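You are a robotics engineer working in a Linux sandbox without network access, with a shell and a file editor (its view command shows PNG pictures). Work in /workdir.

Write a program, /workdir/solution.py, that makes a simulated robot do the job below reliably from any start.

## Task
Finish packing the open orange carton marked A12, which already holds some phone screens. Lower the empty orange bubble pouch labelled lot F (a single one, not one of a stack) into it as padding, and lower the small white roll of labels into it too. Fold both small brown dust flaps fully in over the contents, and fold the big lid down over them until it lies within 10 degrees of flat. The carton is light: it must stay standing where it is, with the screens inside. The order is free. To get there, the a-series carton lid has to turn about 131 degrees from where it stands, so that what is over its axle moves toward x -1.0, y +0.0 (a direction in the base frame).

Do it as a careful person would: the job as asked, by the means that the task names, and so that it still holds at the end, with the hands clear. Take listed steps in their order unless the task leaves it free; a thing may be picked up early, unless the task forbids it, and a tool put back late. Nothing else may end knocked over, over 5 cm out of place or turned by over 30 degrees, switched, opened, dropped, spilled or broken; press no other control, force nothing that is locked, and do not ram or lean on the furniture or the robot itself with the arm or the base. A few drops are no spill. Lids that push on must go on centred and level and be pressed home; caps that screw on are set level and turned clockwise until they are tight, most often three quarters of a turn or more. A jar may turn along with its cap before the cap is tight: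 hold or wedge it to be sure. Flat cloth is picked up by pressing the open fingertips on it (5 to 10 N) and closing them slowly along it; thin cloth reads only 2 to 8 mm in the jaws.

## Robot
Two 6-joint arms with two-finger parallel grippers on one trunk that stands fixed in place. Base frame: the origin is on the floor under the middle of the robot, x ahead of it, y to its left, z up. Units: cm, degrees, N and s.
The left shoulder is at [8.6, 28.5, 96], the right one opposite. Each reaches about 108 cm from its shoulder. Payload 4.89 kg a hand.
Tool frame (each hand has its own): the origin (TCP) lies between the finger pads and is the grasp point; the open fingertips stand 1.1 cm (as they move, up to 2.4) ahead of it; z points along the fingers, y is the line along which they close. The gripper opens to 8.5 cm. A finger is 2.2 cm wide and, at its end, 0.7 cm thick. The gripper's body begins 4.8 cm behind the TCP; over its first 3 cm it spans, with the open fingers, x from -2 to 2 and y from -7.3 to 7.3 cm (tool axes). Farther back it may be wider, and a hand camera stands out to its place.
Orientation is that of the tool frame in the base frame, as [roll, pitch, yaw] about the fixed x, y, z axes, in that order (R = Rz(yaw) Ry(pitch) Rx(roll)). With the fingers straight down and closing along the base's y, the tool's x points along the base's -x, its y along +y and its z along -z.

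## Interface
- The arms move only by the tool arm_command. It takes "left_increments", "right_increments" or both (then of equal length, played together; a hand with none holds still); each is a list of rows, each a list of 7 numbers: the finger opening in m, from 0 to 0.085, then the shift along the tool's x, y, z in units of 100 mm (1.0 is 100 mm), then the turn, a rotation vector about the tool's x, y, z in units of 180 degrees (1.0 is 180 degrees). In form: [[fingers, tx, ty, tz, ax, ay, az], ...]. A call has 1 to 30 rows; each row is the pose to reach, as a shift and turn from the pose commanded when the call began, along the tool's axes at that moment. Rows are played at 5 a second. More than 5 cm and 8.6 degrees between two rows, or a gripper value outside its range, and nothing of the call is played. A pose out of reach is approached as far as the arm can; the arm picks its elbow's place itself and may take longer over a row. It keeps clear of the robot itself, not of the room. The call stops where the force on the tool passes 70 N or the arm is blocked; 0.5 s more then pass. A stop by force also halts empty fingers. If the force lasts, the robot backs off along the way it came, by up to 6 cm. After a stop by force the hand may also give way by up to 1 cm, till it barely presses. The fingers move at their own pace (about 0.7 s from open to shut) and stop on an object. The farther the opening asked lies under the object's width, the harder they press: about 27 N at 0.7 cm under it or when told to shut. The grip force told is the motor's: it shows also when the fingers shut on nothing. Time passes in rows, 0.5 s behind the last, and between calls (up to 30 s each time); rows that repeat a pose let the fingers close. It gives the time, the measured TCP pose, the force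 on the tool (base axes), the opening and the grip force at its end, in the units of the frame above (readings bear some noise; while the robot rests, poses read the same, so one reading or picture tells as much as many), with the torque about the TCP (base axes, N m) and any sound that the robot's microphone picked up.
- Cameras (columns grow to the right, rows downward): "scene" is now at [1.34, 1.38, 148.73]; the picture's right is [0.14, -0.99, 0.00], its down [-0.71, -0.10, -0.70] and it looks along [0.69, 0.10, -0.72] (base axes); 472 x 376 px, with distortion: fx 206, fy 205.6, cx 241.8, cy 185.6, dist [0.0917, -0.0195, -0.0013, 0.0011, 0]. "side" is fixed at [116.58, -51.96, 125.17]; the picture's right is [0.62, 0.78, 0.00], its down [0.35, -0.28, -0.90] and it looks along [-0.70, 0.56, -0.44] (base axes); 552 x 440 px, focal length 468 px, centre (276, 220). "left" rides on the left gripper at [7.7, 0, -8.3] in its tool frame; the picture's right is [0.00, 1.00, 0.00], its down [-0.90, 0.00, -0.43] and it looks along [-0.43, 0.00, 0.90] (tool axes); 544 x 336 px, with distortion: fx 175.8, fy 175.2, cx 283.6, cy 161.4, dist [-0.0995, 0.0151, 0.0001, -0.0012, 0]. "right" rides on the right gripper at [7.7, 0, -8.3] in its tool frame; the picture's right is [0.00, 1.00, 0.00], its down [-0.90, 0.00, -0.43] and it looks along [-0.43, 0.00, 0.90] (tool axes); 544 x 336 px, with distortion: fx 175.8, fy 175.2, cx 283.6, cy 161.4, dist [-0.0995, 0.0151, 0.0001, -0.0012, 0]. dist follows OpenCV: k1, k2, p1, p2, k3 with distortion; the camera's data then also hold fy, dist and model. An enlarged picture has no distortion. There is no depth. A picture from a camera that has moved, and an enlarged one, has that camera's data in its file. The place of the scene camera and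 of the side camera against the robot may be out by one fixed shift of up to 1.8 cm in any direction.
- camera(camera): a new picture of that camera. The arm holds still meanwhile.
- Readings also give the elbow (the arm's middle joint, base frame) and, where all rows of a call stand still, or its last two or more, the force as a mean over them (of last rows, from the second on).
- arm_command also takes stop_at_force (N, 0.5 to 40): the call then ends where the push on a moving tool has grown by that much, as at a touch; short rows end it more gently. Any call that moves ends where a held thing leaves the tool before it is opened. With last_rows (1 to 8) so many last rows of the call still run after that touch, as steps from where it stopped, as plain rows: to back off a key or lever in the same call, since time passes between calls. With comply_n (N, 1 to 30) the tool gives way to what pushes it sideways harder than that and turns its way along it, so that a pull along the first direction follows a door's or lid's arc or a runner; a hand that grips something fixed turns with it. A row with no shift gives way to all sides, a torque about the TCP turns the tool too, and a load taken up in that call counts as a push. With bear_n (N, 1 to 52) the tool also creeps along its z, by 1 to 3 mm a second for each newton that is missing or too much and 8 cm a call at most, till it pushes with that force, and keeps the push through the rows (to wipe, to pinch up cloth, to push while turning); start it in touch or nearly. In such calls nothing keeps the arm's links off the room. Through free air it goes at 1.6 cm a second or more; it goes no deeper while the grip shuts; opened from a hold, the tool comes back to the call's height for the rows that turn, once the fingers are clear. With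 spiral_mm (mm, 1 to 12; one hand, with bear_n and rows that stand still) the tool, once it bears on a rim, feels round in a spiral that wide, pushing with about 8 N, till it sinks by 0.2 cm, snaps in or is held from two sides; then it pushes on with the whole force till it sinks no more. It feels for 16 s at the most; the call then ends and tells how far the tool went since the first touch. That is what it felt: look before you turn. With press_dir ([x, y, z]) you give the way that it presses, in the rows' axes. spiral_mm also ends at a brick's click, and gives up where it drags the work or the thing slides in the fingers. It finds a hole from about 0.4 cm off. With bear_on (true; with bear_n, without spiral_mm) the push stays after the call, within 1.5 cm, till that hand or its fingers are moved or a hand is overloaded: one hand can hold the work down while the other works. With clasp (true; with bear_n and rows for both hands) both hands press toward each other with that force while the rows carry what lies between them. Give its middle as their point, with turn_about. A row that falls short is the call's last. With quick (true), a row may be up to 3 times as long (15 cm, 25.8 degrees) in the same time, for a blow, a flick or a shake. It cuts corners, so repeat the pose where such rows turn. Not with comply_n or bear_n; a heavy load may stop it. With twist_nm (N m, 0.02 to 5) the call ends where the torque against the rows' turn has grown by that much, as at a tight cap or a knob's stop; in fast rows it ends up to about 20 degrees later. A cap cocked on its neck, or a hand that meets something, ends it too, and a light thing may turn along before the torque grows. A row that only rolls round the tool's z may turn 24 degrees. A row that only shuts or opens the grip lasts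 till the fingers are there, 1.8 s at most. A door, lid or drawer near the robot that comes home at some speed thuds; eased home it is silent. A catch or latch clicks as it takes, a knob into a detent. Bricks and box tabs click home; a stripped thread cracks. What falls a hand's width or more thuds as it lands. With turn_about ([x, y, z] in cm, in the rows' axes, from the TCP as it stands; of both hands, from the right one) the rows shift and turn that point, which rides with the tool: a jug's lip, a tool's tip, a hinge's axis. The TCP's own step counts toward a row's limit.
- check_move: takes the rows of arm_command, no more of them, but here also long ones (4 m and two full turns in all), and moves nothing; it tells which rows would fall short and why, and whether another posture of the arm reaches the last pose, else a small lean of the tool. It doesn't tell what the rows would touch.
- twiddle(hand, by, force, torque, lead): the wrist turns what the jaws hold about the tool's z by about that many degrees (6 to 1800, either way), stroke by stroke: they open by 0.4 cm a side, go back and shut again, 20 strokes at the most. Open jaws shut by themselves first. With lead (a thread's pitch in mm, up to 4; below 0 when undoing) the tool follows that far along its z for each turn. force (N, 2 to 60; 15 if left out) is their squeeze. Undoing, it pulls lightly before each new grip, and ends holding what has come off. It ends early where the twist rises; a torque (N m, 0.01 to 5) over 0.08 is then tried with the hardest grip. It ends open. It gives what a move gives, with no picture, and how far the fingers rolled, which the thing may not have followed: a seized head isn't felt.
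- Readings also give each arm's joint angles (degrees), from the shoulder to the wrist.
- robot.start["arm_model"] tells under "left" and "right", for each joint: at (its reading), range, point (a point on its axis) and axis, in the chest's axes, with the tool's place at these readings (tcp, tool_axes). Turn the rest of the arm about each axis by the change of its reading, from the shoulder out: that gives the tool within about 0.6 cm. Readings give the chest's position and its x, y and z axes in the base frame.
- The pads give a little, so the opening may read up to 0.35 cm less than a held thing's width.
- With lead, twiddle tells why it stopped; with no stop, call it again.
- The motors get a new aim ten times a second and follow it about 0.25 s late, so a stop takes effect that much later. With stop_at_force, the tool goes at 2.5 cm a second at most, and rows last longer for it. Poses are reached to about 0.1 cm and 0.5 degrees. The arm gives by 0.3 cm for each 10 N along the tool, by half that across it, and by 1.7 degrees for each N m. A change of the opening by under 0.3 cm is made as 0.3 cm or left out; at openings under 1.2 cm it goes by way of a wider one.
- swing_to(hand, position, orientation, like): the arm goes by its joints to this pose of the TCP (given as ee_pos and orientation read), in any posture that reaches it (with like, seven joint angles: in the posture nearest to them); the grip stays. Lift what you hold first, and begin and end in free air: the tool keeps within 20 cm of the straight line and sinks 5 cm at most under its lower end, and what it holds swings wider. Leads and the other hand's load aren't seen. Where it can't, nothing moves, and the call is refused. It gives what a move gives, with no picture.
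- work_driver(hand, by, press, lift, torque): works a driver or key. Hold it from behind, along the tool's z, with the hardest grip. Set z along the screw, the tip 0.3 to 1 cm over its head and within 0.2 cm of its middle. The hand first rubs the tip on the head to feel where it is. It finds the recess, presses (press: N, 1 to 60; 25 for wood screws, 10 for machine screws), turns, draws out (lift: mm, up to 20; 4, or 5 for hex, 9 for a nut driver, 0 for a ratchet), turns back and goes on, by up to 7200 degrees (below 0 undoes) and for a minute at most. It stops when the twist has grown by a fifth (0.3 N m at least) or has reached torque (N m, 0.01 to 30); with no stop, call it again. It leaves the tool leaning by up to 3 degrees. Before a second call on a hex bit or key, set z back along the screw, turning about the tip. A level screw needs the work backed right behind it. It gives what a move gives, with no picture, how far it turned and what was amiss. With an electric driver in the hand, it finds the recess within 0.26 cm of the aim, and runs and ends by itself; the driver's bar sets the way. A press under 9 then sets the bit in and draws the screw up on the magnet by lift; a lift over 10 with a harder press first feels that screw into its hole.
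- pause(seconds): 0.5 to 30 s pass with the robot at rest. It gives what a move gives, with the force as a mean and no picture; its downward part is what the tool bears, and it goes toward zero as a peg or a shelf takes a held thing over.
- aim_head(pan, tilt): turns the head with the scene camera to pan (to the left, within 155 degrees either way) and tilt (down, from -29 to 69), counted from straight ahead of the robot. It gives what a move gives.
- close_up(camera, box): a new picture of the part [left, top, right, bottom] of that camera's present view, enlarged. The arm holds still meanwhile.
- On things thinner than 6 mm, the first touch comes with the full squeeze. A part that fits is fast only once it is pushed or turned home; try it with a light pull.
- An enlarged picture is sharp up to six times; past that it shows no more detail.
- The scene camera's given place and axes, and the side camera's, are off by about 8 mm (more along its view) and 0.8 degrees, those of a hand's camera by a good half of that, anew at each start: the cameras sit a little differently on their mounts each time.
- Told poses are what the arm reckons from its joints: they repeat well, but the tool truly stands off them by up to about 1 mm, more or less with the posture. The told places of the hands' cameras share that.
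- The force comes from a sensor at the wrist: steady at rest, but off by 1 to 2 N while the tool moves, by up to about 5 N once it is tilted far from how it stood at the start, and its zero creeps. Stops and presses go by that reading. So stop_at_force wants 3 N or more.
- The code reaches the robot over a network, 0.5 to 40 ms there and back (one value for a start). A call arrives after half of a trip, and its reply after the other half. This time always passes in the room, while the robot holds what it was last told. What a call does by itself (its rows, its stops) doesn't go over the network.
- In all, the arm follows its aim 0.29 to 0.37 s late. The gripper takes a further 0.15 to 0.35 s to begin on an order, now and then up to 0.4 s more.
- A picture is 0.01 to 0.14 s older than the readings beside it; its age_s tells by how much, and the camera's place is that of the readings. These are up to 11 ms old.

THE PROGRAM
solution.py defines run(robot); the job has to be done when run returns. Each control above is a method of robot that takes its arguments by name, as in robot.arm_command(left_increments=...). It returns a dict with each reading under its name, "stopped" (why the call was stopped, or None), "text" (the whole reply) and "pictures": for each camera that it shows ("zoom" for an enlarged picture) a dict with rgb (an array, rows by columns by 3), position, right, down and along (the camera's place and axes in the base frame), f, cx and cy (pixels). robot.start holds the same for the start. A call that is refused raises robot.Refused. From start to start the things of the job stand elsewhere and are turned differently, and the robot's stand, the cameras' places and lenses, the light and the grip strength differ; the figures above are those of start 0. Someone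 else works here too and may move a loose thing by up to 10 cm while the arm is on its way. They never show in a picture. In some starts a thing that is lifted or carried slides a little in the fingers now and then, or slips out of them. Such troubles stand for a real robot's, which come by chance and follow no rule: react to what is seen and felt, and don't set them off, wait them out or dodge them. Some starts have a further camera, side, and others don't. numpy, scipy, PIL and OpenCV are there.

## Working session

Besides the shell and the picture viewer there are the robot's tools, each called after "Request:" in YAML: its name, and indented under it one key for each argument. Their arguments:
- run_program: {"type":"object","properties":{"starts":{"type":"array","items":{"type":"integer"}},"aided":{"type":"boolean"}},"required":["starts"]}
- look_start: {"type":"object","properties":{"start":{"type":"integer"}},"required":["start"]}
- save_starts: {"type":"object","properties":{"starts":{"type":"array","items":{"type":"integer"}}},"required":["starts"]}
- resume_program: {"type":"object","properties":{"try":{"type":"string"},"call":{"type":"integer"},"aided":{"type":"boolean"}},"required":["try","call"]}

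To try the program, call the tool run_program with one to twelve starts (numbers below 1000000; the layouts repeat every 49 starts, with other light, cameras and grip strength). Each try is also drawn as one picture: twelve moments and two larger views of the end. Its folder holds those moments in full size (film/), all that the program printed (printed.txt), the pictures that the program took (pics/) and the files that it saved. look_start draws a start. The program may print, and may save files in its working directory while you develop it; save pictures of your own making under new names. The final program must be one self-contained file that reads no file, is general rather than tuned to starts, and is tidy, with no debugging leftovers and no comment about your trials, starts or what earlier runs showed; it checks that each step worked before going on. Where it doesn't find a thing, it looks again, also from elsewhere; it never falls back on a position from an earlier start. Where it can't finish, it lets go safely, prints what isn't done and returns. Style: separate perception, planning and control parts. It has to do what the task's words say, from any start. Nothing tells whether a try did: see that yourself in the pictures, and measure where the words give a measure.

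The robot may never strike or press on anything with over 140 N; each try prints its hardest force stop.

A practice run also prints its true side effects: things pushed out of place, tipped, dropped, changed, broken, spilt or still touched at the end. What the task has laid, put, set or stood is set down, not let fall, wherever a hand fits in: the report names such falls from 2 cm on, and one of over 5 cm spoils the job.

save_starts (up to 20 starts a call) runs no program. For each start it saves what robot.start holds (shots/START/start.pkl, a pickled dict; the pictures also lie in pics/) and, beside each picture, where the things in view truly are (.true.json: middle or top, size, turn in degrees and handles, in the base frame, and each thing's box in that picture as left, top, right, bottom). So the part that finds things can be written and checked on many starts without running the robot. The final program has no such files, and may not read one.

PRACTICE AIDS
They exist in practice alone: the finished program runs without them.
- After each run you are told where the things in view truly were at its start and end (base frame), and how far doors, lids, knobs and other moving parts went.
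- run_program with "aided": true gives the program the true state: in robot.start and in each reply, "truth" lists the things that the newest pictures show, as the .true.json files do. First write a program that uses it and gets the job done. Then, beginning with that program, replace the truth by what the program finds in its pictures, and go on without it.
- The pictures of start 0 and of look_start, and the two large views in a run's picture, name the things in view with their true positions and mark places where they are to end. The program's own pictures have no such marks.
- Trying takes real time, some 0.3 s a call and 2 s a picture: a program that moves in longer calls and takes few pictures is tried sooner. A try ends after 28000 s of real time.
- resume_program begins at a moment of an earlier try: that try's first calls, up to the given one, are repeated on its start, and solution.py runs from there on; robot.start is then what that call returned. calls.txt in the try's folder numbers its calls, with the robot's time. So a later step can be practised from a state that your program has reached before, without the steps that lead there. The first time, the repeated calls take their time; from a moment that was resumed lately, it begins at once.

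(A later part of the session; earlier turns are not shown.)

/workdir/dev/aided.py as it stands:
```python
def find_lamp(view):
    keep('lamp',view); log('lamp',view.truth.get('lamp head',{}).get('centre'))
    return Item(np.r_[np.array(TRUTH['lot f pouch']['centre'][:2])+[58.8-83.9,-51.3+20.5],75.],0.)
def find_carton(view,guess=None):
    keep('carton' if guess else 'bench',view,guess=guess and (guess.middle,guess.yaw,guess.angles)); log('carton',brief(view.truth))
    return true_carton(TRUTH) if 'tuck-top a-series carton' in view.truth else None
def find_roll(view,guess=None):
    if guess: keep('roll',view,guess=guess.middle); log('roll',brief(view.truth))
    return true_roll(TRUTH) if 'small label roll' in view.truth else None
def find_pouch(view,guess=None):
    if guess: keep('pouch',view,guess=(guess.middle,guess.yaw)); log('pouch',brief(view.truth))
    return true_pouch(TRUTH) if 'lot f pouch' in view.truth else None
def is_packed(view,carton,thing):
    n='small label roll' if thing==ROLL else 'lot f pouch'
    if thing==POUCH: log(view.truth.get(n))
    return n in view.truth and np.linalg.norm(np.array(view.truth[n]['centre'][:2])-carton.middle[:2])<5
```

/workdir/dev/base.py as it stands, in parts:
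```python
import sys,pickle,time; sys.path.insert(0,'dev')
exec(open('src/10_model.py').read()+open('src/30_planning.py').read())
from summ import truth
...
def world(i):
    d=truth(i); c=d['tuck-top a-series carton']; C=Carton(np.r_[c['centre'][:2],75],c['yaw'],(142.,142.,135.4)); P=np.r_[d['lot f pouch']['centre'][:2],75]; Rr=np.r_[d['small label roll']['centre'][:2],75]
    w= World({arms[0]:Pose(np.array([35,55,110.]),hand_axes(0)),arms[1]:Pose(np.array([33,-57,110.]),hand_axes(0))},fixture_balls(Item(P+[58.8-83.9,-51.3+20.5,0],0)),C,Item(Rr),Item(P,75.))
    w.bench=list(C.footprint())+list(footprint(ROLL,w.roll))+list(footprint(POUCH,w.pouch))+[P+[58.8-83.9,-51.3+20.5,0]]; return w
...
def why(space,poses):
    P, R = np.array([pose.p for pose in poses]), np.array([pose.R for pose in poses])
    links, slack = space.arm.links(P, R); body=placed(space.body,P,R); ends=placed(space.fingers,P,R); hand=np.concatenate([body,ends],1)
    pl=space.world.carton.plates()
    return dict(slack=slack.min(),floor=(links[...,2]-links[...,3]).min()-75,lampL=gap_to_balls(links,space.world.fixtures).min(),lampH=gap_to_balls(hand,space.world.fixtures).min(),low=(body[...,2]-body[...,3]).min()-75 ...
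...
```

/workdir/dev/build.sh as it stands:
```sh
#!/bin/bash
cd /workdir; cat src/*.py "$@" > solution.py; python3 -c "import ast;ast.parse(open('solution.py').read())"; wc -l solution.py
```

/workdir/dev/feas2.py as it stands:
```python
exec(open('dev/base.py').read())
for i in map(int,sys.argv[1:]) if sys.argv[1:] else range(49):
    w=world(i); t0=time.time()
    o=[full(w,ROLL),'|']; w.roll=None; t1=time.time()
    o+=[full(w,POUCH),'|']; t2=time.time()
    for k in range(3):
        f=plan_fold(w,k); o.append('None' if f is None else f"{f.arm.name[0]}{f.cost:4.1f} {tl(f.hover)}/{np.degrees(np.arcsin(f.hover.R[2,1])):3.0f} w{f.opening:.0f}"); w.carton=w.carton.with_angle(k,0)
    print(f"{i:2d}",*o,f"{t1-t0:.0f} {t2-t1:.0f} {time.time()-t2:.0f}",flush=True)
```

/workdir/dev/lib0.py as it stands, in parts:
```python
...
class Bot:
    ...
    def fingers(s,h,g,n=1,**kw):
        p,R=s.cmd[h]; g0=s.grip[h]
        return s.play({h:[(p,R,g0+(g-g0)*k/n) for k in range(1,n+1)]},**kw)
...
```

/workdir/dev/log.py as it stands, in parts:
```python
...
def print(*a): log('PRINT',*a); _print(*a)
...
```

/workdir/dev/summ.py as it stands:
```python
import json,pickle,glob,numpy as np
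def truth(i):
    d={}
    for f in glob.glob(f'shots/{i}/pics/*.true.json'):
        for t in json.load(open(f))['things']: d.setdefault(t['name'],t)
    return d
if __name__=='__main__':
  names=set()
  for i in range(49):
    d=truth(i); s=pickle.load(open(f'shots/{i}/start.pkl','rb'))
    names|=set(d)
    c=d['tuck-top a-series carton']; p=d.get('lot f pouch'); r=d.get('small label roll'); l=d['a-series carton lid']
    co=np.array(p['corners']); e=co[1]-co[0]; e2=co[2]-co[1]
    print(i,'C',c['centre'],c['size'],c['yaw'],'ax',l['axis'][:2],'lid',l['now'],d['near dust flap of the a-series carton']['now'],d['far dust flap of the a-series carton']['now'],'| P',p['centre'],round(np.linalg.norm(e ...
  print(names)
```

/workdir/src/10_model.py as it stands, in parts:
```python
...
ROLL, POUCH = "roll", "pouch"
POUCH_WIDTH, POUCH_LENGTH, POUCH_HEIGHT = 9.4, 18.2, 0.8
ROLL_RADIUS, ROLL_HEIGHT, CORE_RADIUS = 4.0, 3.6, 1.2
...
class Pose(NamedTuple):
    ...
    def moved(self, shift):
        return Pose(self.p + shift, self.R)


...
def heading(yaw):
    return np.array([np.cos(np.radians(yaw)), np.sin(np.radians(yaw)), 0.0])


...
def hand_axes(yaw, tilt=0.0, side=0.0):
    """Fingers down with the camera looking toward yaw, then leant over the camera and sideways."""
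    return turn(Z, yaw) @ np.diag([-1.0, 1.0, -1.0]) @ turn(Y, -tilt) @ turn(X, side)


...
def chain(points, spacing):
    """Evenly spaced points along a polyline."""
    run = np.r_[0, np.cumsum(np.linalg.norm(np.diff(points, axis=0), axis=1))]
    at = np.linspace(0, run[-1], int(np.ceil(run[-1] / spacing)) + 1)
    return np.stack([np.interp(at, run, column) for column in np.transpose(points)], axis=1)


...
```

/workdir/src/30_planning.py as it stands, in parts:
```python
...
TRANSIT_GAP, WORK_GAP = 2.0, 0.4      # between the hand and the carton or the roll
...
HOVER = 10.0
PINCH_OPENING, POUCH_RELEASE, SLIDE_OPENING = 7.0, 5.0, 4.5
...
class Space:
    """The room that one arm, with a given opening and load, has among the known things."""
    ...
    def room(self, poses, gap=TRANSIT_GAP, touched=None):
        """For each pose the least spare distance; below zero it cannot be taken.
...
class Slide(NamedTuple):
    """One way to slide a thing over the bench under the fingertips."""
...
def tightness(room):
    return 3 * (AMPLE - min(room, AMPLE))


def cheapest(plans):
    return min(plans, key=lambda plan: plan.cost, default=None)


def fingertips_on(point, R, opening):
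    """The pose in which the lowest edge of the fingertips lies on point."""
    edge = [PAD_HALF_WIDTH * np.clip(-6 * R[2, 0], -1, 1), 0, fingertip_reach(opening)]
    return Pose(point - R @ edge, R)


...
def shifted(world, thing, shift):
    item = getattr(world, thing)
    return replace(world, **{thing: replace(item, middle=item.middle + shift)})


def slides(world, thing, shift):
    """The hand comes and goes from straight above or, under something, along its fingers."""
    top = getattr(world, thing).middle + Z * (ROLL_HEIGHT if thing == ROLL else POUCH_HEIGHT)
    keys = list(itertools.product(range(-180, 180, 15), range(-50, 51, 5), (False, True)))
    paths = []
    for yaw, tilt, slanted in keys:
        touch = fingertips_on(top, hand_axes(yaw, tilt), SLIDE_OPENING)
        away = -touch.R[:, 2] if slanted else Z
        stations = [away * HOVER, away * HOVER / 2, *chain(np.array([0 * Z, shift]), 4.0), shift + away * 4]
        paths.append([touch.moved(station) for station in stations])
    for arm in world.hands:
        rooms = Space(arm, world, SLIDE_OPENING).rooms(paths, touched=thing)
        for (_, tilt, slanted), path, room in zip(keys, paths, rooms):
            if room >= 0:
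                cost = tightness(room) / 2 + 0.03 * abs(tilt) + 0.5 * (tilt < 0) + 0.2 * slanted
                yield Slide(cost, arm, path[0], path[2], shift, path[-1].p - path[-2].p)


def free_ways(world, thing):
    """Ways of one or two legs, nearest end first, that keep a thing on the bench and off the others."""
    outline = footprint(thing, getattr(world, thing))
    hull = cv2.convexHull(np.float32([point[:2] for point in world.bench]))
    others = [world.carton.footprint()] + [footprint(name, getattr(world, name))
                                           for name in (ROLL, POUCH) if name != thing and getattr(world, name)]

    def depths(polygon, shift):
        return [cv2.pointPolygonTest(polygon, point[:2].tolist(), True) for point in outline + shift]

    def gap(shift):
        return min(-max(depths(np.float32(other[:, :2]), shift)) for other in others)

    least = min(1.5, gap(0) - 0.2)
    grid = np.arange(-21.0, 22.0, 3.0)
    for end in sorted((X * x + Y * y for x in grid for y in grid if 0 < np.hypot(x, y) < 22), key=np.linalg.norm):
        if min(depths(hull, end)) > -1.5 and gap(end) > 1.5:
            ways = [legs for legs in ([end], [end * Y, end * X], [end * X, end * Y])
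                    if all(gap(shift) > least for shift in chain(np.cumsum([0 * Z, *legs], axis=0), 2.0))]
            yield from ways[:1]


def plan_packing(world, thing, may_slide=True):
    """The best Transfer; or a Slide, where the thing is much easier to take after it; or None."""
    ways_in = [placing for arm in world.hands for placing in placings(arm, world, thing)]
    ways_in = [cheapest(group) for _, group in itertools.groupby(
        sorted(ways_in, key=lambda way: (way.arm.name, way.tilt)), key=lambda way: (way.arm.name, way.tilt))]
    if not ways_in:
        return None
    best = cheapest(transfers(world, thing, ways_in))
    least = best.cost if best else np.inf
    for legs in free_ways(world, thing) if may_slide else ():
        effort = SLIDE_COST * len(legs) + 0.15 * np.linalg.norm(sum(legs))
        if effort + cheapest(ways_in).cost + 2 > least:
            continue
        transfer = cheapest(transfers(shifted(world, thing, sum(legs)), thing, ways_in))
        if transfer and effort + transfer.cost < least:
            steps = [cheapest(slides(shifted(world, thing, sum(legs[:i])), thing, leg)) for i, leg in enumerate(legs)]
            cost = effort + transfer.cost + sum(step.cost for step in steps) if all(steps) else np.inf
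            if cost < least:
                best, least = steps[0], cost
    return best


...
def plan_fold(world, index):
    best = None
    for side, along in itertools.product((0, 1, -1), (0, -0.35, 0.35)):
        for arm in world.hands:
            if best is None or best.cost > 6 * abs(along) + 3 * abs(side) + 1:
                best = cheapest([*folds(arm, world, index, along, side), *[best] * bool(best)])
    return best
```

```bash
cd /workdir && cat > dev/d44b.py <<'E'
exec(open('dev/base.py').read())
for thing,shift,pre in((POUCH,(0,-9,0),(0,0,0)),(POUCH,(0,-12,0),(0,0,0)),(POUCH,(-15,0,0),(0,-9,0)),(POUCH,(-18,0,0),(0,-12,0))):
  w=world(44); shift=np.array(shift,float); w=shifted(w,thing,np.array(pre,float))
  if thing==POUCH: w.roll=None
  top = getattr(w, thing).middle + Z * (ROLL_HEIGHT if thing == ROLL else POUCH_HEIGHT)
  keys = list(itertools.product(range(-180, 180, 15), range(-60, 61, 5)))
  T = [fingertips_on(top, hand_axes(*key), SLIDE_OPENING) for key in keys]
  st = [(10,0),(5,0), *[(0,c) for c in chain(np.array([0 * Z, shift]), 4.0)], (4,shift)]
  sp=Space(arms[1],w,SLIDE_OPENING)
  M=np.array([sp.room([t.moved(s-a*t.R[:,2]) for t in T],TRANSIT_GAP if k==0 else WORK_GAP,thing) for k,(a,s) in enumerate(st)])
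  print(shift,pre)
  for i in np.argsort(-M.min(0))[:4]: print(keys[i],M[:,i], {k:round(float(v),1) for k,v in why(sp,[T[i]]).items()})
E
python3 dev/d44b.py
```

```text
[ 0. -9.  0.] (0, 0, 0)
(-90, -60) [2.5 1.9 0.  0.8 0.8 0.8 2.8] {'slack': 2.4, 'floor': 7.3, 'lampL': 2.5, 'lampH': 21.0, 'low': 2.0, 'cL': 15.3, 'cB': 8.2, 'cF': 6.3}
(105, 50) [ 0.5  2.1 -0.   0.1  0.1  0.1  1.4] {'slack': 3.8, 'floor': 10.0, 'lampL': 2.5, 'lampH': 22.9, 'low': 1.1, 'cL': 15.0, 'cB': 8.8, 'cF': 6.4}
(-75, -50) [ 0.5  2.1 -0.   1.7  3.   2.7  1.4] {'slack': 3.8, 'floor': 10.0, 'lampL': 2.5, 'lampH': 22.9, 'low': 3.3, 'cL': 15.0, 'cB': 8.4, 'cF': 6.4}
(-90, -55) [ 2.5  1.1 -0.4  1.7  2.1  2.2  4. ] {'slack': 3.8, 'floor': 8.7, 'lampL': 2.1, 'lampH': 20.6, 'low': 3.0, 'cL': 14.3, 'cB': 7.8, 'cF': 6.1}
[  0. -12.   0.] (0, 0, 0)
(-90, -60) [2.5 1.9 0.  0.8 0.8 0.8 2.8] {'slack': 2.4, 'floor': 7.3, 'lampL': 2.5, 'lampH': 21.0, 'low': 2.0, 'cL': 15.3, 'cB': 8.2, 'cF': 6.3}
(105, 50) [ 0.5  2.1 -0.   0.1  0.1  0.1  0.9] {'slack': 3.8, 'floor': 10.0, 'lampL': 2.5, 'lampH': 22.9, 'low': 1.1, 'cL': 15.0, 'cB': 8.8, 'cF': 6.4}
(-75, -50) [ 0.5  2.1 -0.   2.3  2.9  2.3  0.9] {'slack': 3.8, 'floor': 10.0, 'lampL': 2.5, 'lampH': 22.9, 'low': 3.3, 'cL': 15.0, 'cB': 8.4, 'cF': 6.4}
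(-90, -55) [ 2.5  1.1 -0.4  1.9  2.2  2.2  4.2] {'slack': 3.8, 'floor': 8.7, 'lampL': 2.1, 'lampH': 20.6, 'low': 3.0, 'cL': 14.3, 'cB': 7.8, 'cF': 6.1}
[-15.   0.   0.] (0, -9, 0)
(165, -40) [-0.1 -0.1 -0.4  0.9  1.8  1.8  1.9  2. ] {'slack': 2.2, 'floor': 10.0, 'lampL': 2.1, 'lampH': 15.9, 'low': 3.8, 'cL': 3.9, 'cB': 3.9, 'cF': 11.8}
(-15, 40) [-0.1 -0.1 -0.4  0.9  2.5  3.5  3.5  5.4] {'slack': 11.6, 'floor': 10.0, 'lampL': 2.1, 'lampH': 15.9, 'low': 3.5, 'cL': 3.9, 'cB': 3.9, 'cF': 11.8}
(150, -40) [-0.8  0.  -0.  -0.  -0.   1.1  1.8  1.1] {'slack': 6.0, 'floor': 10.8, 'lampL': 4.1, 'lampH': 17.6, 'low': 3.8, 'cL': 1.5, 'cB': 1.6, 'cF': 12.2}
(-15, 45) [-0.9  1.8  1.1  1.3  1.3  1.3  1.3  4.1] {'slack': 11.5, 'floor': 7.8, 'lampL': 3.6, 'lampH': 16.3, 'low': 2.3, 'cL': 3.2, 'cB': 3.5, 'cF': 11.6}
[-18.   0.   0.] (0, -12, 0)
(150, -40) [ 0.8 -0.4 -0.   0.7  2.6  3.2  4.2  4.2  5.6] {'slack': 5.5, 'floor': 10.6, 'lampL': 2.5, 'lampH': 16.0, 'low': 3.8, 'cL': 3.4, 'cB': 4.5, 'cF': 14.7}
(150, -45) [-0.5  1.2  0.6  1.6  1.6  1.9  1.9  2.   4.9] {'slack': 5.2, 'floor': 8.4, 'lampL': 4.2, 'lampH': 16.5, 'low': 3.6, 'cL': 2.1, 'cB': 3.9, 'cF': 14.5}
(-30, 40) [-0.7 -0.4 -0.   0.7  2.6  3.2  4.2  4.2  5.7] {'slack': 10.7, 'floor': 10.6, 'lampL': 2.5, 'lampH': 16.0, 'low': 3.5, 'cL': 3.4, 'cB': 4.5, 'cF': 14.7}
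(-30, 45) [-0.8  1.2  0.6  1.6  1.6  1.9  1.9  2.   4.9] {'slack': 10.3, 'floor': 8.4, 'lampL': 4.2, 'lampH': 16.5, 'low': 2.3, 'cL': 2.1, 'cB': 3.9, 'cF': 14.5}
```

```bash
cd /workdir && python3 - <<'E'
s=open('src/30_planning.py').read()
a=s.index("def slides(world"); b=s.index("def free_ways(")
s=s[:a]+'''def slides(world, thing, shift, along):
    """The hand comes and goes from straight above or, under something, along its fingers."""
    item = getattr(world, thing)
    top = item.middle + along * heading(item.yaw) + Z * (ROLL_HEIGHT if thing == ROLL else POUCH_HEIGHT)
    keys = list(itertools.product(range(-180, 180, 15), range(-60, 61, 5), (False, True)))
    paths = []
    for yaw, tilt, slanted in keys:
        touch = fingertips_on(top, hand_axes(yaw, tilt), SLIDE_OPENING)
        away = -touch.R[:, 2] if slanted else Z
        stations = [away * HOVER, away * HOVER / 2, *chain(np.array([0 * Z, shift]), 4.0), shift + away * 4]
        paths.append([touch.moved(station) for station in stations])
    for arm in world.hands:
        rooms = Space(arm, world, SLIDE_OPENING).rooms(paths, touched=thing)
        for (_, tilt, slanted), path, room in zip(keys, paths, rooms):
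            if room >= 0:
                cost = tightness(room) / 2 + 0.03 * abs(tilt) + 0.5 * (tilt < 0) + 0.2 * slanted + 0.2 * abs(along)
                yield Slide(cost, arm, path[0], path[2], shift, path[-1].p - path[-2].p)


def plan_slide(world, thing, shift):
    best = cheapest(slides(world, thing, shift, 0))
    if thing == POUCH and (best is None or best.cost > 3.5):
        return cheapest([best, *slides(world, thing, shift, 4.5), *slides(world, thing, shift, -4.5)])
    return best


'''+s[b:]
s=s.replace("cheapest(slides(shifted(world, thing, sum(legs[:i])), thing, leg))","plan_slide(shifted(world, thing, sum(legs[:i])), thing, leg)")
s=s.replace("return min(plans, key=lambda plan: plan.cost, default=None)","return min(filter(None, plans), key=lambda plan: plan.cost, default=None)")
s=s.replace("*[best] * bool(best)])","best])")
open('src/30_planning.py','w').write(s)
E
python3 dev/feas2.py 44 45 35
```

```text
44 [slide r 1.4   30/ 40 (-3, -3)] r 9.0   20/ 10>-179/  5/ 10 | [slide r 2.2  105/ 45 (0, -9)] [slide r 4.7  -30/ 45 (-18, -3)] r 5.9  165/-20>-180/-15/  0 | l 0.0    0/  0/  0 w0 r 2.0  -89/  6/ 10 w0 l 0.0    0/  0/  0 w0 11 14 2
45 l 3.5  -40/  5>-179/  5/  0 | [slide r 1.2  -45/ 40 (-9, 0)] l 1.0  165/-20>   1/-20/  0 | l 0.0    1/  0/  0 w0 l 0.0    1/  0/  0 w0 l 0.0    1/  0/  0 w0 1 5 2
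35 l19.3  -40/ 20>  89/  5/-15 | [slide r 1.3  -15/ 35 (-15, -3)] r 1.5  165/-15>  91/-15/ -5 | r 7.0   -5/ 33/-17 w0 l 0.0    0/  0/  0 w0 l 1.4    0/  0/-24 w0 1 2 3
```

```bash
cd /workdir && dev/build.sh dev/log.py dev/aided.py
```

```text
1197 solution.py
```

Request:
run_program:
  starts: [44,45,53,96,62,140,57,179]
  aided: true

```text
start 44: the program ran to its end; ended at 85 s after 39 calls; force stops 0; side effects: none; picture: runs/017_start44/film.png
truly, at the start (base frame, cm): lot f pouch middle [88.9, -20.5, 75.4]; tuck-top a-series carton middle [76.0, -6.2, 80.1], turned -180.0 degrees; small label roll middle [74.6, -22.9, 76.8], turned 46.0 degrees; near dust flap of the a-series carton middle [76.1, 5.1, 86.7], turned to 142.1 degrees (shut 0.0, open 150.0); far dust flap of the a-series carton middle [76.2, -17.5, 86.7], turned to 142.1 degrees (shut 0.0, open 150.0); a-series carton lid middle [67.3, -6.3, 88.9], turned to 135.4 degrees (shut 0.0, open 175.0); lamp switch middle [81.1, -32.5, 129.3], turned to 12.0 degrees (shut -12.0, open 12.0); lamp head middle [85.1, -32.5, 128.8], turned to -72.0 degrees (shut 0.0, open -72.0); a-series carton tuck flap middle [64.4, -6.3, 93.3], turned to 18.0 degrees (shut 4.0, open 90.0)
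truly, at the end (base frame, cm): lot f pouch middle [88.9, -20.5, 75.4]; tuck-top a-series carton middle [76.0, -6.2, 80.1], turned -180.0 degrees; small label roll middle [75.9, -6.4, 78.2], turned -155.0 degrees; near dust flap of the a-series carton middle [76.1, 5.1, 86.7], turned to 142.1 degrees (shut 0.0, open 150.0); far dust flap of the a-series carton middle [76.2, -17.5, 86.7], turned to 142.1 degrees (shut 0.0, open 150.0); a-series carton lid middle [67.3, -6.3, 88.9], turned to 135.4 degrees (shut 0.0, open 175.0); a-series carton tuck flap middle [64.4, -6.3, 93.3], turned to 18.0 degrees (shut 4.0, open 90.0); protective film middle [75.8, -6.2, 76.4], its own corners [[79.5, 1.9, 76.4], [72.6, 2.0, 76.4], [72.3, -13.7, 76.4], [79.2, -13.8, 76.4]], 100% lying open; lot f phone screen middle [75.9, -5.9, 76.3], turned 179.0 degrees; protective film middle [76.0, -6.6, 76.1], its own corners [[79.5, 1.7, 76.1], [72.5, 1.7, 76.1], [72.6, -14.1, 76.1], [79.5, -14.1, 76.1]], 100% lying open; lot d phone screen middle [76.0, -6.2, 76.0], turned -180.0 degrees; bare phone screen middle [76.0, -6.2, 75.4], turned -180.0 degrees; bubble pouch middle [106.0, -3.8, 82.1]; lamp switch middle [81.1, -32.5, 129.3], turned to 12.0 degrees (shut -12.0, open 12.0); bubble pouch middle [106.3, -3.7, 81.2]; lamp head middle [85.1, -32.5, 128.8], turned to -72.0 degrees (shut 0.0, open -72.0)
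truly, parts that move: near dust flap of the a-series carton turns from 0 (shut) to 150 (open) degrees: 142.1 at the start, 142.1 to 142.1 on the way, 142.1 at the end; far dust flap of the a-series carton turns from 0 (shut) to 150 (open) degrees: 142.1 at the start, 142.1 to 142.1 on the way, 142.1 at the end; a-series carton lid turns from 0 (shut) to 175 (open) degrees: 135.4 at the start, 135.4 to 135.4 on the way, 135.4 at the end; lamp switch turns from -12 (shut) to 12 (open) degrees: 12 at the start, 12 to 12 on the way, 12 at the end; lamp head turns from 0 (shut) to -72 (open) degrees: -72 at the start, -72 to -72 on the way, -72 at the end; a-series carton tuck flap turns from 4 (shut) to 90 (open) degrees: 18 at the start, 18 to 18 on the way, 18 at the end; lighter button slides from 0 (shut) to 4 (open) mm: -0 at the start, -0 to -0 on the way, -0 at the end; chair seat turns from 0 (shut) to 90 (open) degrees: 0 at the start, 0 to 0 on the way, 0 at the end
Setback in lowering the pouch into the carton: there is no free way for the arm.
Setback in lowering the pouch into the carton: there is no free way for the arm.
Setback in lowering the pouch into the carton: there is no free way for the arm.
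Setback in lowering the pouch into the carton: there is no free way for the arm.
Setback in lowering the pouch into the carton: there is no free way for the arm.
Setback in lowering the pouch into the carton: there is no free way for the arm.
Not done: lowering the pouch into the carton; folding in the first dust flap; folding in the second dust flap; folding down the lid.

start 45: the program ran to its end; ended at 215 s after 89 calls; force stops 0; side effects: none; picture: runs/017_start45/film.png
truly, at the start (base frame, cm): lot f pouch middle [83.9, -20.5, 75.4]; tuck-top a-series carton middle [77.2, 15.9, 80.1], turned -179.0 degrees; small label roll middle [65.6, -26.4, 76.8], turned 51.0 degrees; near dust flap of the a-series carton middle [77.2, 27.2, 86.7], turned to 142.1 degrees (shut 0.0, open 150.0); far dust flap of the a-series carton middle [77.4, 4.6, 86.7], turned to 142.1 degrees (shut 0.0, open 150.0); a-series carton lid middle [68.5, 15.8, 88.9], turned to 135.4 degrees (shut 0.0, open 175.0); a-series carton tuck flap middle [65.6, 15.8, 93.3], turned to 18.0 degrees (shut 4.0, open 90.0); lot f phone screen middle [77.2, 15.9, 76.3], turned -179.0 degrees
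truly, at the end (base frame, cm): lot f pouch middle [77.2, 15.8, 81.2]; tuck-top a-series carton middle [77.2, 15.9, 80.1], turned -180.0 degrees; small label roll middle [77.3, 15.9, 78.2], turned -88.0 degrees; near dust flap of the a-series carton middle [77.2, 23.3, 85.2], turned to -5.0 degrees (shut 0.0, open 150.0); far dust flap of the a-series carton middle [77.4, 8.6, 85.2], turned to -5.0 degrees (shut 0.0, open 150.0); a-series carton lid middle [77.0, 15.9, 85.9], turned to 4.1 degrees (shut 0.0, open 175.0); a-series carton tuck flap middle [82.4, 16.0, 85.2], turned to 22.9 degrees (shut 4.0, open 90.0); lot f phone screen middle [77.2, 15.9, 76.3], turned -179.0 degrees; microfibre cloth middle [89.4, 23.7, 75.1], its own corners [[82.5, 30.2, 75.1], [83.1, 17.4, 75.2], [95.9, 17.5, 75.1], [95.3, 30.3, 75.3]], 100% lying open; sponge middle [92.0, 40.0, 76.6]; bubble pouch middle [101.0, -3.8, 82.1]; bubble pouch middle [101.3, -3.7, 81.2]; bubble pouch middle [101.2, -3.5, 80.3]; bubble pouch middle [100.9, -3.6, 79.5]; bubble pouch middle [101.2, -3.1, 78.7]; bubble pouch middle [100.9, -3.3, 77.9]
truly, parts that move: near dust flap of the a-series carton turns from 0 (shut) to 150 (open) degrees: 142.1 at the start, -5 to 142.1 on the way, -5 at the end; far dust flap of the a-series carton turns from 0 (shut) to 150 (open) degrees: 142.1 at the start, -5 to 142.2 on the way, -5 at the end; a-series carton lid turns from 0 (shut) to 175 (open) degrees: 135.4 at the start, 2.2 to 135.9 on the way, 4.1 at the end; a-series carton tuck flap turns from 4 (shut) to 90 (open) degrees: 18 at the start, 18 to 35.3 on the way, 22.9 at the end; lamp switch turns from -12 (shut) to 12 (open) degrees: 12 at the start, 12 to 12 on the way, 12 at the end; lamp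 head turns from 0 (shut) to -72 (open) degrees: -72 at the start, -72 to -72 on the way, -72 at the end; chair seat turns from 0 (shut) to 90 (open) degrees: 0 at the start, 0 to 0 on the way, 0 at the end
The carton is packed and shut.

start 53: the program ran to its end; ended at 203 s after 100 calls; force stops 0; side effects: none; picture: runs/017_start53/film.png
truly, at the start (base frame, cm): lot f pouch middle [88.9, -25.5, 75.4]; tuck-top a-series carton middle [80.0, 5.0, 80.1], turned 0.0 degrees; small label roll middle [68.4, 1.1, 76.8], turned 172.0 degrees; near dust flap of the a-series carton middle [79.9, -6.3, 86.7], turned to 142.1 degrees (shut 0.0, open 150.0); far dust flap of the a-series carton middle [79.9, 16.3, 86.7], turned to 142.1 degrees (shut 0.0, open 150.0); a-series carton lid middle [88.7, 5.0, 88.9], turned to 135.4 degrees (shut 0.0, open 175.0); lamp head middle [85.1, -37.5, 128.8], turned to -72.0 degrees (shut 0.0, open -72.0)
truly, at the end (base frame, cm): lot f pouch middle [80.1, 5.0, 81.1]; tuck-top a-series carton middle [80.0, 5.0, 80.1], turned 0.0 degrees; small label roll middle [80.1, 4.9, 78.2], turned 133.0 degrees; near dust flap of the a-series carton middle [79.9, -2.4, 85.2], turned to -5.0 degrees (shut 0.0, open 150.0); far dust flap of the a-series carton middle [79.9, 12.3, 85.2], turned to -5.0 degrees (shut 0.0, open 150.0); a-series carton lid middle [80.2, 5.0, 85.9], turned to 4.1 degrees (shut 0.0, open 175.0); a-series carton tuck flap middle [74.8, 5.0, 85.2], turned to 23.0 degrees (shut 4.0, open 90.0); microfibre cloth middle [94.4, 18.7, 75.1], its own corners [[87.5, 25.2, 75.1], [88.1, 12.4, 75.2], [100.9, 12.4, 75.1], [100.3, 25.2, 75.3]], 100% lying open; bubble pouch middle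 [106.0, -8.8, 82.1]; bubble pouch middle [106.3, -8.7, 81.2]; bubble pouch middle [106.2, -8.5, 80.3]; bubble pouch middle [105.9, -8.6, 79.5]; bubble pouch middle [106.2, -8.1, 78.7]; bubble pouch middle [105.9, -8.4, 77.9]; bubble pouch middle [105.8, -8.0, 77.0]; bubble pouch middle [105.9, -7.8, 76.2]
truly, parts that move: near dust flap of the a-series carton turns from 0 (shut) to 150 (open) degrees: 142.1 at the start, -5 to 142.2 on the way, -5 at the end; far dust flap of the a-series carton turns from 0 (shut) to 150 (open) degrees: 142.1 at the start, -5 to 142.2 on the way, -5 at the end; a-series carton lid turns from 0 (shut) to 175 (open) degrees: 135.4 at the start, 2.5 to 135.9 on the way, 4.1 at the end; lamp head turns from 0 (shut) to -72 (open) degrees: -72 at the start, -72 to -72 on the way, -72 at the end; a-series carton tuck flap turns from 4 (shut) to 90 (open) degrees: 18 at the start, 18 to 32.8 on the way, 23 at the end; chair seat turns from 0 (shut) to 90 (open) degrees: 0 at the start, 0 to 0 on the way, 0 at the end; tester switch turns from -12 (shut) to 12 (open) degrees: -12 at the start, -12 to -12 on the way, -12 at the end; test key slides from 0 (shut) to 2 (open) mm: -0 at the start, -0 to -0 on the way, -0 at the end
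The carton is packed and shut.

start 96: the program ran to its end; ended at 199 s after 97 calls; force stops 0; side effects: none; picture: runs/017_start96/film.png
truly, at the start (base frame, cm): lot f pouch middle [88.9, -15.5, 75.4]; tuck-top a-series carton middle [80.0, 15.0, 80.1], turned 0.0 degrees; small label roll middle [74.1, -26.7, 76.8], turned 90.0 degrees; near dust flap of the a-series carton middle [79.9, 3.7, 86.7], turned to 142.1 degrees (shut 0.0, open 150.0); far dust flap of the a-series carton middle [79.9, 26.3, 86.7], turned to 142.1 degrees (shut 0.0, open 150.0); a-series carton lid middle [88.7, 15.0, 88.9], turned to 135.4 degrees (shut 0.0, open 175.0); lamp head middle [85.1, -27.5, 128.8], turned to -72.0 degrees (shut 0.0, open -72.0)
truly, at the end (base frame, cm): lot f pouch middle [80.0, 14.8, 81.1]; tuck-top a-series carton middle [80.0, 15.0, 80.1], turned 0.0 degrees; small label roll middle [80.1, 15.0, 78.2], turned 134.0 degrees; near dust flap of the a-series carton middle [79.9, 7.6, 85.2], turned to -5.0 degrees (shut 0.0, open 150.0); far dust flap of the a-series carton middle [79.9, 22.3, 85.2], turned to -5.0 degrees (shut 0.0, open 150.0); a-series carton lid middle [80.2, 15.0, 85.9], turned to 4.1 degrees (shut 0.0, open 175.0); a-series carton tuck flap middle [74.8, 15.0, 85.2], turned to 23.0 degrees (shut 4.0, open 90.0); microfibre cloth middle [94.4, 28.7, 75.1], its own corners [[87.5, 35.2, 75.1], [88.2, 22.4, 75.2], [100.9, 22.4, 75.1], [100.3, 35.2, 75.3]], 100% lying open; bubble pouch middle [106.0, 1.2, 82.1]; bubble pouch middle [106.3, 1.3, 81.2]; bubble pouch middle [106.2, 1.5, 80.3]; bubble pouch middle [105.9, 1.4, 79.5]; bubble pouch middle [106.2, 1.9, 78.7]; bubble pouch middle [105.9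, 1.6, 77.9]; bubble pouch middle [105.8, 2.0, 77.0]; bubble pouch middle [105.9, 2.2, 76.2]
truly, parts that move: near dust flap of the a-series carton turns from 0 (shut) to 150 (open) degrees: 142.1 at the start, -5 to 142.2 on the way, -5 at the end; far dust flap of the a-series carton turns from 0 (shut) to 150 (open) degrees: 142.1 at the start, -5 to 142.2 on the way, -5 at the end; a-series carton lid turns from 0 (shut) to 175 (open) degrees: 135.4 at the start, 2.4 to 135.9 on the way, 4.1 at the end; lamp head turns from 0 (shut) to -72 (open) degrees: -72 at the start, -72 to -72 on the way, -72 at the end; lamp switch turns from -12 (shut) to 12 (open) degrees: 12 at the start, 12 to 12 on the way, 12 at the end; a-series carton tuck flap turns from 4 (shut) to 90 (open) degrees: 18 at the start, 18 to 32.9 on the way, 23 at the end; chair seat turns from 0 (shut) to 90 (open) degrees: 0 at the start, 0 to 0 on the way, 0 at the end; tester switch turns from -12 (shut) to 12 (open) degrees: -12 at the start, -12 to -12 on the way, -12 at the end
Setback in lowering the label roll into the carton: stopped in row 3 (left hand): the held thing left the tool; the commanded pose is now the measured one.
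The carton is packed and shut.

start 62: the program ran to its end; ended at 165 s after 81 calls; force stops 0; side effects: none; picture: runs/017_start62/film.png
truly, at the start (base frame, cm): lot f pouch middle [83.9, -15.5, 75.4]; tuck-top a-series carton middle [75.0, 15.0, 80.1], turned 0.0 degrees; small label roll middle [63.0, -5.3, 76.8], turned -91.0 degrees; near dust flap of the a-series carton middle [74.9, 3.7, 86.7], turned to 142.1 degrees (shut 0.0, open 150.0); far dust flap of the a-series carton middle [74.9, 26.3, 86.7], turned to 142.1 degrees (shut 0.0, open 150.0); a-series carton lid middle [83.7, 15.0, 88.9], turned to 135.4 degrees (shut 0.0, open 175.0); lamp head middle [80.1, -27.5, 128.8], turned to -72.0 degrees (shut 0.0, open -72.0); a-series carton tuck flap middle [86.6, 15.0, 93.3], turned to 18.0 degrees (shut 4.0, open 90.0); lot f phone screen middle [75.0, 15.0, 76.3], turned 0.0 degrees
truly, at the end (base frame, cm): lot f pouch middle [75.1, 15.1, 81.1]; tuck-top a-series carton middle [75.0, 15.0, 80.1], turned 0.0 degrees; small label roll middle [75.2, 15.0, 78.2], turned -109.0 degrees; near dust flap of the a-series carton middle [74.9, 7.7, 85.2], turned to -5.0 degrees (shut 0.0, open 150.0); far dust flap of the a-series carton middle [74.9, 22.3, 85.2], turned to -5.0 degrees (shut 0.0, open 150.0); a-series carton lid middle [75.2, 15.0, 85.9], turned to 4.1 degrees (shut 0.0, open 175.0); a-series carton tuck flap middle [69.8, 15.0, 85.2], turned to 22.9 degrees (shut 4.0, open 90.0); lot f phone screen middle [75.0, 15.0, 76.3], turned 0.0 degrees; microfibre cloth middle [89.4, 28.7, 75.1], its own corners [[82.5, 35.2, 75.1], [83.1, 22.4, 75.2], [95.9, 22.5, 75.1], [95.3, 35.3, 75.3]], 100% lying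 open; bubble pouch middle [101.0, 1.2, 82.1]; bubble pouch middle [101.3, 1.3, 81.2]; bubble pouch middle [101.2, 1.5, 80.3]; bubble pouch middle [100.9, 1.4, 79.5]; bubble pouch middle [101.2, 1.9, 78.7]; bubble pouch middle [100.9, 1.7, 77.9]; bubble pouch middle [100.8, 2.1, 77.0]
truly, parts that move: near dust flap of the a-series carton turns from 0 (shut) to 150 (open) degrees: 142.1 at the start, -5 to 142.1 on the way, -5 at the end; far dust flap of the a-series carton turns from 0 (shut) to 150 (open) degrees: 142.1 at the start, -5 to 142.2 on the way, -5 at the end; a-series carton lid turns from 0 (shut) to 175 (open) degrees: 135.4 at the start, 2.2 to 135.9 on the way, 4.1 at the end; lamp head turns from 0 (shut) to -72 (open) degrees: -72 at the start, -72 to -72 on the way, -72 at the end; a-series carton tuck flap turns from 4 (shut) to 90 (open) degrees: 18 at the start, 18 to 35 on the way, 22.9 at the end; lamp switch turns from -12 (shut) to 12 (open) degrees: 12 at the start, 12 to 12 on the way, 12 at the end; chair seat turns from 0 (shut) to 90 (open) degrees: 0 at the start, 0 to 0 on the way, 0 at the end; tester switch turns from -12 (shut) to 12 (open) degrees: -12 at the start, -12 to -12 on the way, -12 at the end
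The carton is packed and shut.

start 140: the program ran to its end; ended at 179 s after 87 calls; force stops 0; side effects: none; picture: runs/017_start140/film.png
truly, at the start (base frame, cm): lot f pouch middle [88.9, -20.5, 75.4]; tuck-top a-series carton middle [80.0, 10.0, 80.1], turned 0.0 degrees; small label roll middle [76.7, -25.2, 76.8], turned -19.0 degrees; near dust flap of the a-series carton middle [79.9, -1.3, 86.7], turned to 142.1 degrees (shut 0.0, open 150.0); far dust flap of the a-series carton middle [79.9, 21.3, 86.7], turned to 142.1 degrees (shut 0.0, open 150.0); a-series carton lid middle [88.7, 10.0, 88.9], turned to 135.4 degrees (shut 0.0, open 175.0)
truly, at the end (base frame, cm): lot f pouch middle [80.0, 9.6, 81.1]; tuck-top a-series carton middle [80.0, 10.0, 80.1], turned 0.0 degrees; small label roll middle [79.8, 10.0, 78.2], turned 20.0 degrees; near dust flap of the a-series carton middle [79.9, 2.6, 85.2], turned to -5.0 degrees (shut 0.0, open 150.0); far dust flap of the a-series carton middle [79.9, 17.3, 85.2], turned to -5.0 degrees (shut 0.0, open 150.0); a-series carton lid middle [80.2, 10.0, 85.9], turned to 4.2 degrees (shut 0.0, open 175.0); a-series carton tuck flap middle [74.8, 10.0, 85.3], turned to 22.8 degrees (shut 4.0, open 90.0); microfibre cloth middle [94.4, 23.7, 75.1], its own corners [[87.5, 30.2, 75.1], [88.2, 17.4, 75.2], [100.9, 17.4, 75.1], [100.3, 30.2, 75.3]], 100% lying open; bubble pouch middle [106.0, -3.8, 82.1]; bubble pouch middle [106.3, -3.7, 81.2]; bubble pouch middle [106.2, -3.5, 80.3]; bubble pouch middle [105.9, -3.6, 79.5]; bubble pouch middle [106.2, -3.1, 78.7]; bubble pouch middle [105.9, -3.4, 77.9]; bubble pouch middle [105.8, -3.0, 77.0]; bubble pouch middle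 [105.9, -2.8, 76.2]
truly, parts that move: near dust flap of the a-series carton turns from 0 (shut) to 150 (open) degrees: 142.1 at the start, -5 to 142.1 on the way, -5 at the end; far dust flap of the a-series carton turns from 0 (shut) to 150 (open) degrees: 142.1 at the start, -5 to 142.2 on the way, -5 at the end; a-series carton lid turns from 0 (shut) to 175 (open) degrees: 135.4 at the start, 2.4 to 135.9 on the way, 4.2 at the end; lamp switch turns from -12 (shut) to 12 (open) degrees: 12 at the start, 12 to 12 on the way, 12 at the end; a-series carton tuck flap turns from 4 (shut) to 90 (open) degrees: 18 at the start, 18 to 33 on the way, 22.8 at the end; lamp head turns from 0 (shut) to -72 (open) degrees: -72 at the start, -72 to -72 on the way, -72 at the end; chair seat turns from 0 (shut) to 90 (open) degrees: 0 at the start, 0 to 0 on the way, 0 at the end; tester switch turns from -12 (shut) to 12 (open) degrees: -12 at the start, -12 to -12 on the way, -12 at the end
The carton is packed and shut.

start 57: the program ran to its end; ended at 176 s after 86 calls; force stops 0; side effects: none; picture: runs/017_start57/film.png
truly, at the start (base frame, cm): lot f pouch middle [88.9, -20.5, 75.4]; tuck-top a-series carton middle [80.0, 10.0, 80.1], turned 0.0 degrees; small label roll middle [75.7, -30.2, 76.8], turned 95.0 degrees; near dust flap of the a-series carton middle [79.9, -1.3, 86.7], turned to 142.1 degrees (shut 0.0, open 150.0); far dust flap of the a-series carton middle [79.9, 21.3, 86.7], turned to 142.1 degrees (shut 0.0, open 150.0); a-series carton lid middle [88.7, 10.0, 88.9], turned to 135.4 degrees (shut 0.0, open 175.0)
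truly, at the end (base frame, cm): lot f pouch middle [79.9, 10.0, 81.2]; tuck-top a-series carton middle [80.0, 10.0, 80.1], turned 0.0 degrees; small label roll middle [80.0, 9.9, 78.2], turned 115.0 degrees; near dust flap of the a-series carton middle [79.9, 2.7, 85.2], turned to -5.0 degrees (shut 0.0, open 150.0); far dust flap of the a-series carton middle [79.9, 17.3, 85.2], turned to -5.0 degrees (shut 0.0, open 150.0); a-series carton lid middle [80.2, 10.0, 85.9], turned to 4.1 degrees (shut 0.0, open 175.0); a-series carton tuck flap middle [74.8, 10.0, 85.2], turned to 22.9 degrees (shut 4.0, open 90.0); protective film middle [80.2, 10.4, 76.4], its own corners [[76.7, 2.2, 76.4], [83.6, 2.2, 76.4], [83.6, 17.9, 76.4], [76.7, 17.9, 76.4]], 100% lying open; lot f phone screen middle [80.2, 10.1, 76.3], turned 0.0 degrees; microfibre cloth middle [94.4, 23.7, 75.1], its own corners [[87.5, 30.2, 75.1], [88.2, 17.4, 75.2], [100.9, 17.4, 75.1], [100.3, 30.2, 75.3]], 100% lying open; bubble pouch middle [106.0, -3.8, 82.1]; bubble pouch middle [106.3, -3.7, 81.2]; bubble pouch middle [106.2, -3.5, 80.3]; bubble pouch middle [105.9, -3.6, 79.5]; bubble pouch middle [106.2, -3.1, 78.7]; bubble pouch middle [105.9, -3.4, 77.9]
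truly, parts that move: near dust flap of the a-series carton turns from 0 (shut) to 150 (open) degrees: 142.1 at the start, -5 to 142.2 on the way, -5 at the end; far dust flap of the a-series carton turns from 0 (shut) to 150 (open) degrees: 142.1 at the start, -5 to 142.2 on the way, -5 at the end; a-series carton lid turns from 0 (shut) to 175 (open) degrees: 135.4 at the start, 2.4 to 135.9 on the way, 4.1 at the end; lamp switch turns from -12 (shut) to 12 (open) degrees: 12 at the start, 12 to 12 on the way, 12 at the end; a-series carton tuck flap turns from 4 (shut) to 90 (open) degrees: 18 at the start, 18 to 33.3 on the way, 22.9 at the end; lamp head turns from 0 (shut) to -72 (open) degrees: -72 at the start, -72 to -72 on the way, -72 at the end; lighter button slides from 0 (shut) to 4 (open) mm: -0 at the start, -0 to -0 on the way, -0 at the end; chair seat turns from 0 (shut) to 90 (open) degrees: 0 at the start, 0 to 0 on the way, 0 at the end
The carton is packed and shut.

start 179: the program ran to its end; ended at 169 s after 81 calls; force stops 0; side effects: none; picture: runs/017_start179/film.png
truly, at the start (base frame, cm): lot f pouch middle [78.9, -20.5, 75.4]; tuck-top a-series carton middle [70.0, 10.0, 80.1], turned 0.0 degrees; small label roll middle [65.5, -12.7, 76.8], turned -178.0 degrees; near dust flap of the a-series carton middle [69.9, -1.3, 86.7], turned to 142.1 degrees (shut 0.0, open 150.0); far dust flap of the a-series carton middle [69.9, 21.3, 86.7], turned to 142.1 degrees (shut 0.0, open 150.0); a-series carton lid middle [78.7, 10.0, 88.9], turned to 135.4 degrees (shut 0.0, open 175.0); a-series carton tuck flap middle [81.6, 10.0, 93.3], turned to 18.0 degrees (shut 4.0, open 90.0)
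truly, at the end (base frame, cm): lot f pouch middle [70.1, 10.0, 81.2]; tuck-top a-series carton middle [70.0, 10.0, 80.1], turned 0.0 degrees; small label roll middle [70.0, 10.0, 78.2], turned 165.0 degrees; near dust flap of the a-series carton middle [69.9, 2.6, 85.2], turned to -5.0 degrees (shut 0.0, open 150.0); far dust flap of the a-series carton middle [69.9, 17.3, 85.2], turned to -5.0 degrees (shut 0.0, open 150.0); a-series carton lid middle [70.2, 10.0, 85.9], turned to 4.1 degrees (shut 0.0, open 175.0); a-series carton tuck flap middle [64.8, 10.0, 85.2], turned to 22.9 degrees (shut 4.0, open 90.0); microfibre cloth middle [84.4, 23.7, 75.1], its own corners [[77.5, 30.2, 75.1], [78.2, 17.4, 75.2], [90.9, 17.4, 75.1], [90.3, 30.2, 75.3]], 100% lying open; bubble pouch middle [96.0, -3.8, 82.1]; bubble pouch middle [96.3, -3.7, 81.2]; bubble pouch middle [96.2, -3.5, 80.3]; bubble pouch middle [95.9, -3.6, 79.5]; bubble pouch middle [96.2, -3.1, 78.7]; bubble pouch middle [95.9, -3.4, 77.9]; bubble pouch middle [95.8, -3.0, 77.0]; bubble pouch middle [95.9, -2.8, 76.2]
truly, parts that move: near dust flap of the a-series carton turns from 0 (shut) to 150 (open) degrees: 142.1 at the start, -5 to 142.2 on the way, -5 at the end; far dust flap of the a-series carton turns from 0 (shut) to 150 (open) degrees: 142.1 at the start, -5 to 142.2 on the way, -5 at the end; a-series carton lid turns from 0 (shut) to 175 (open) degrees: 135.4 at the start, 2.3 to 135.9 on the way, 4.1 at the end; a-series carton tuck flap turns from 4 (shut) to 90 (open) degrees: 18 at the start, 18 to 34 on the way, 22.9 at the end; lamp switch turns from -12 (shut) to 12 (open) degrees: 12 at the start, 12 to 12 on the way, 12 at the end; lamp head turns from 0 (shut) to -72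 (open) degrees: -72 at the start, -72 to -72 on the way, -72 at the end; chair seat turns from 0 (shut) to 90 (open) degrees: 0 at the start, 0 to 0 on the way, 0 at the end; tester switch turns from -12 (shut) to 12 (open) degrees: -12 at the start, -12 to -12 on the way, -12 at the end
The carton is packed and shut.
```

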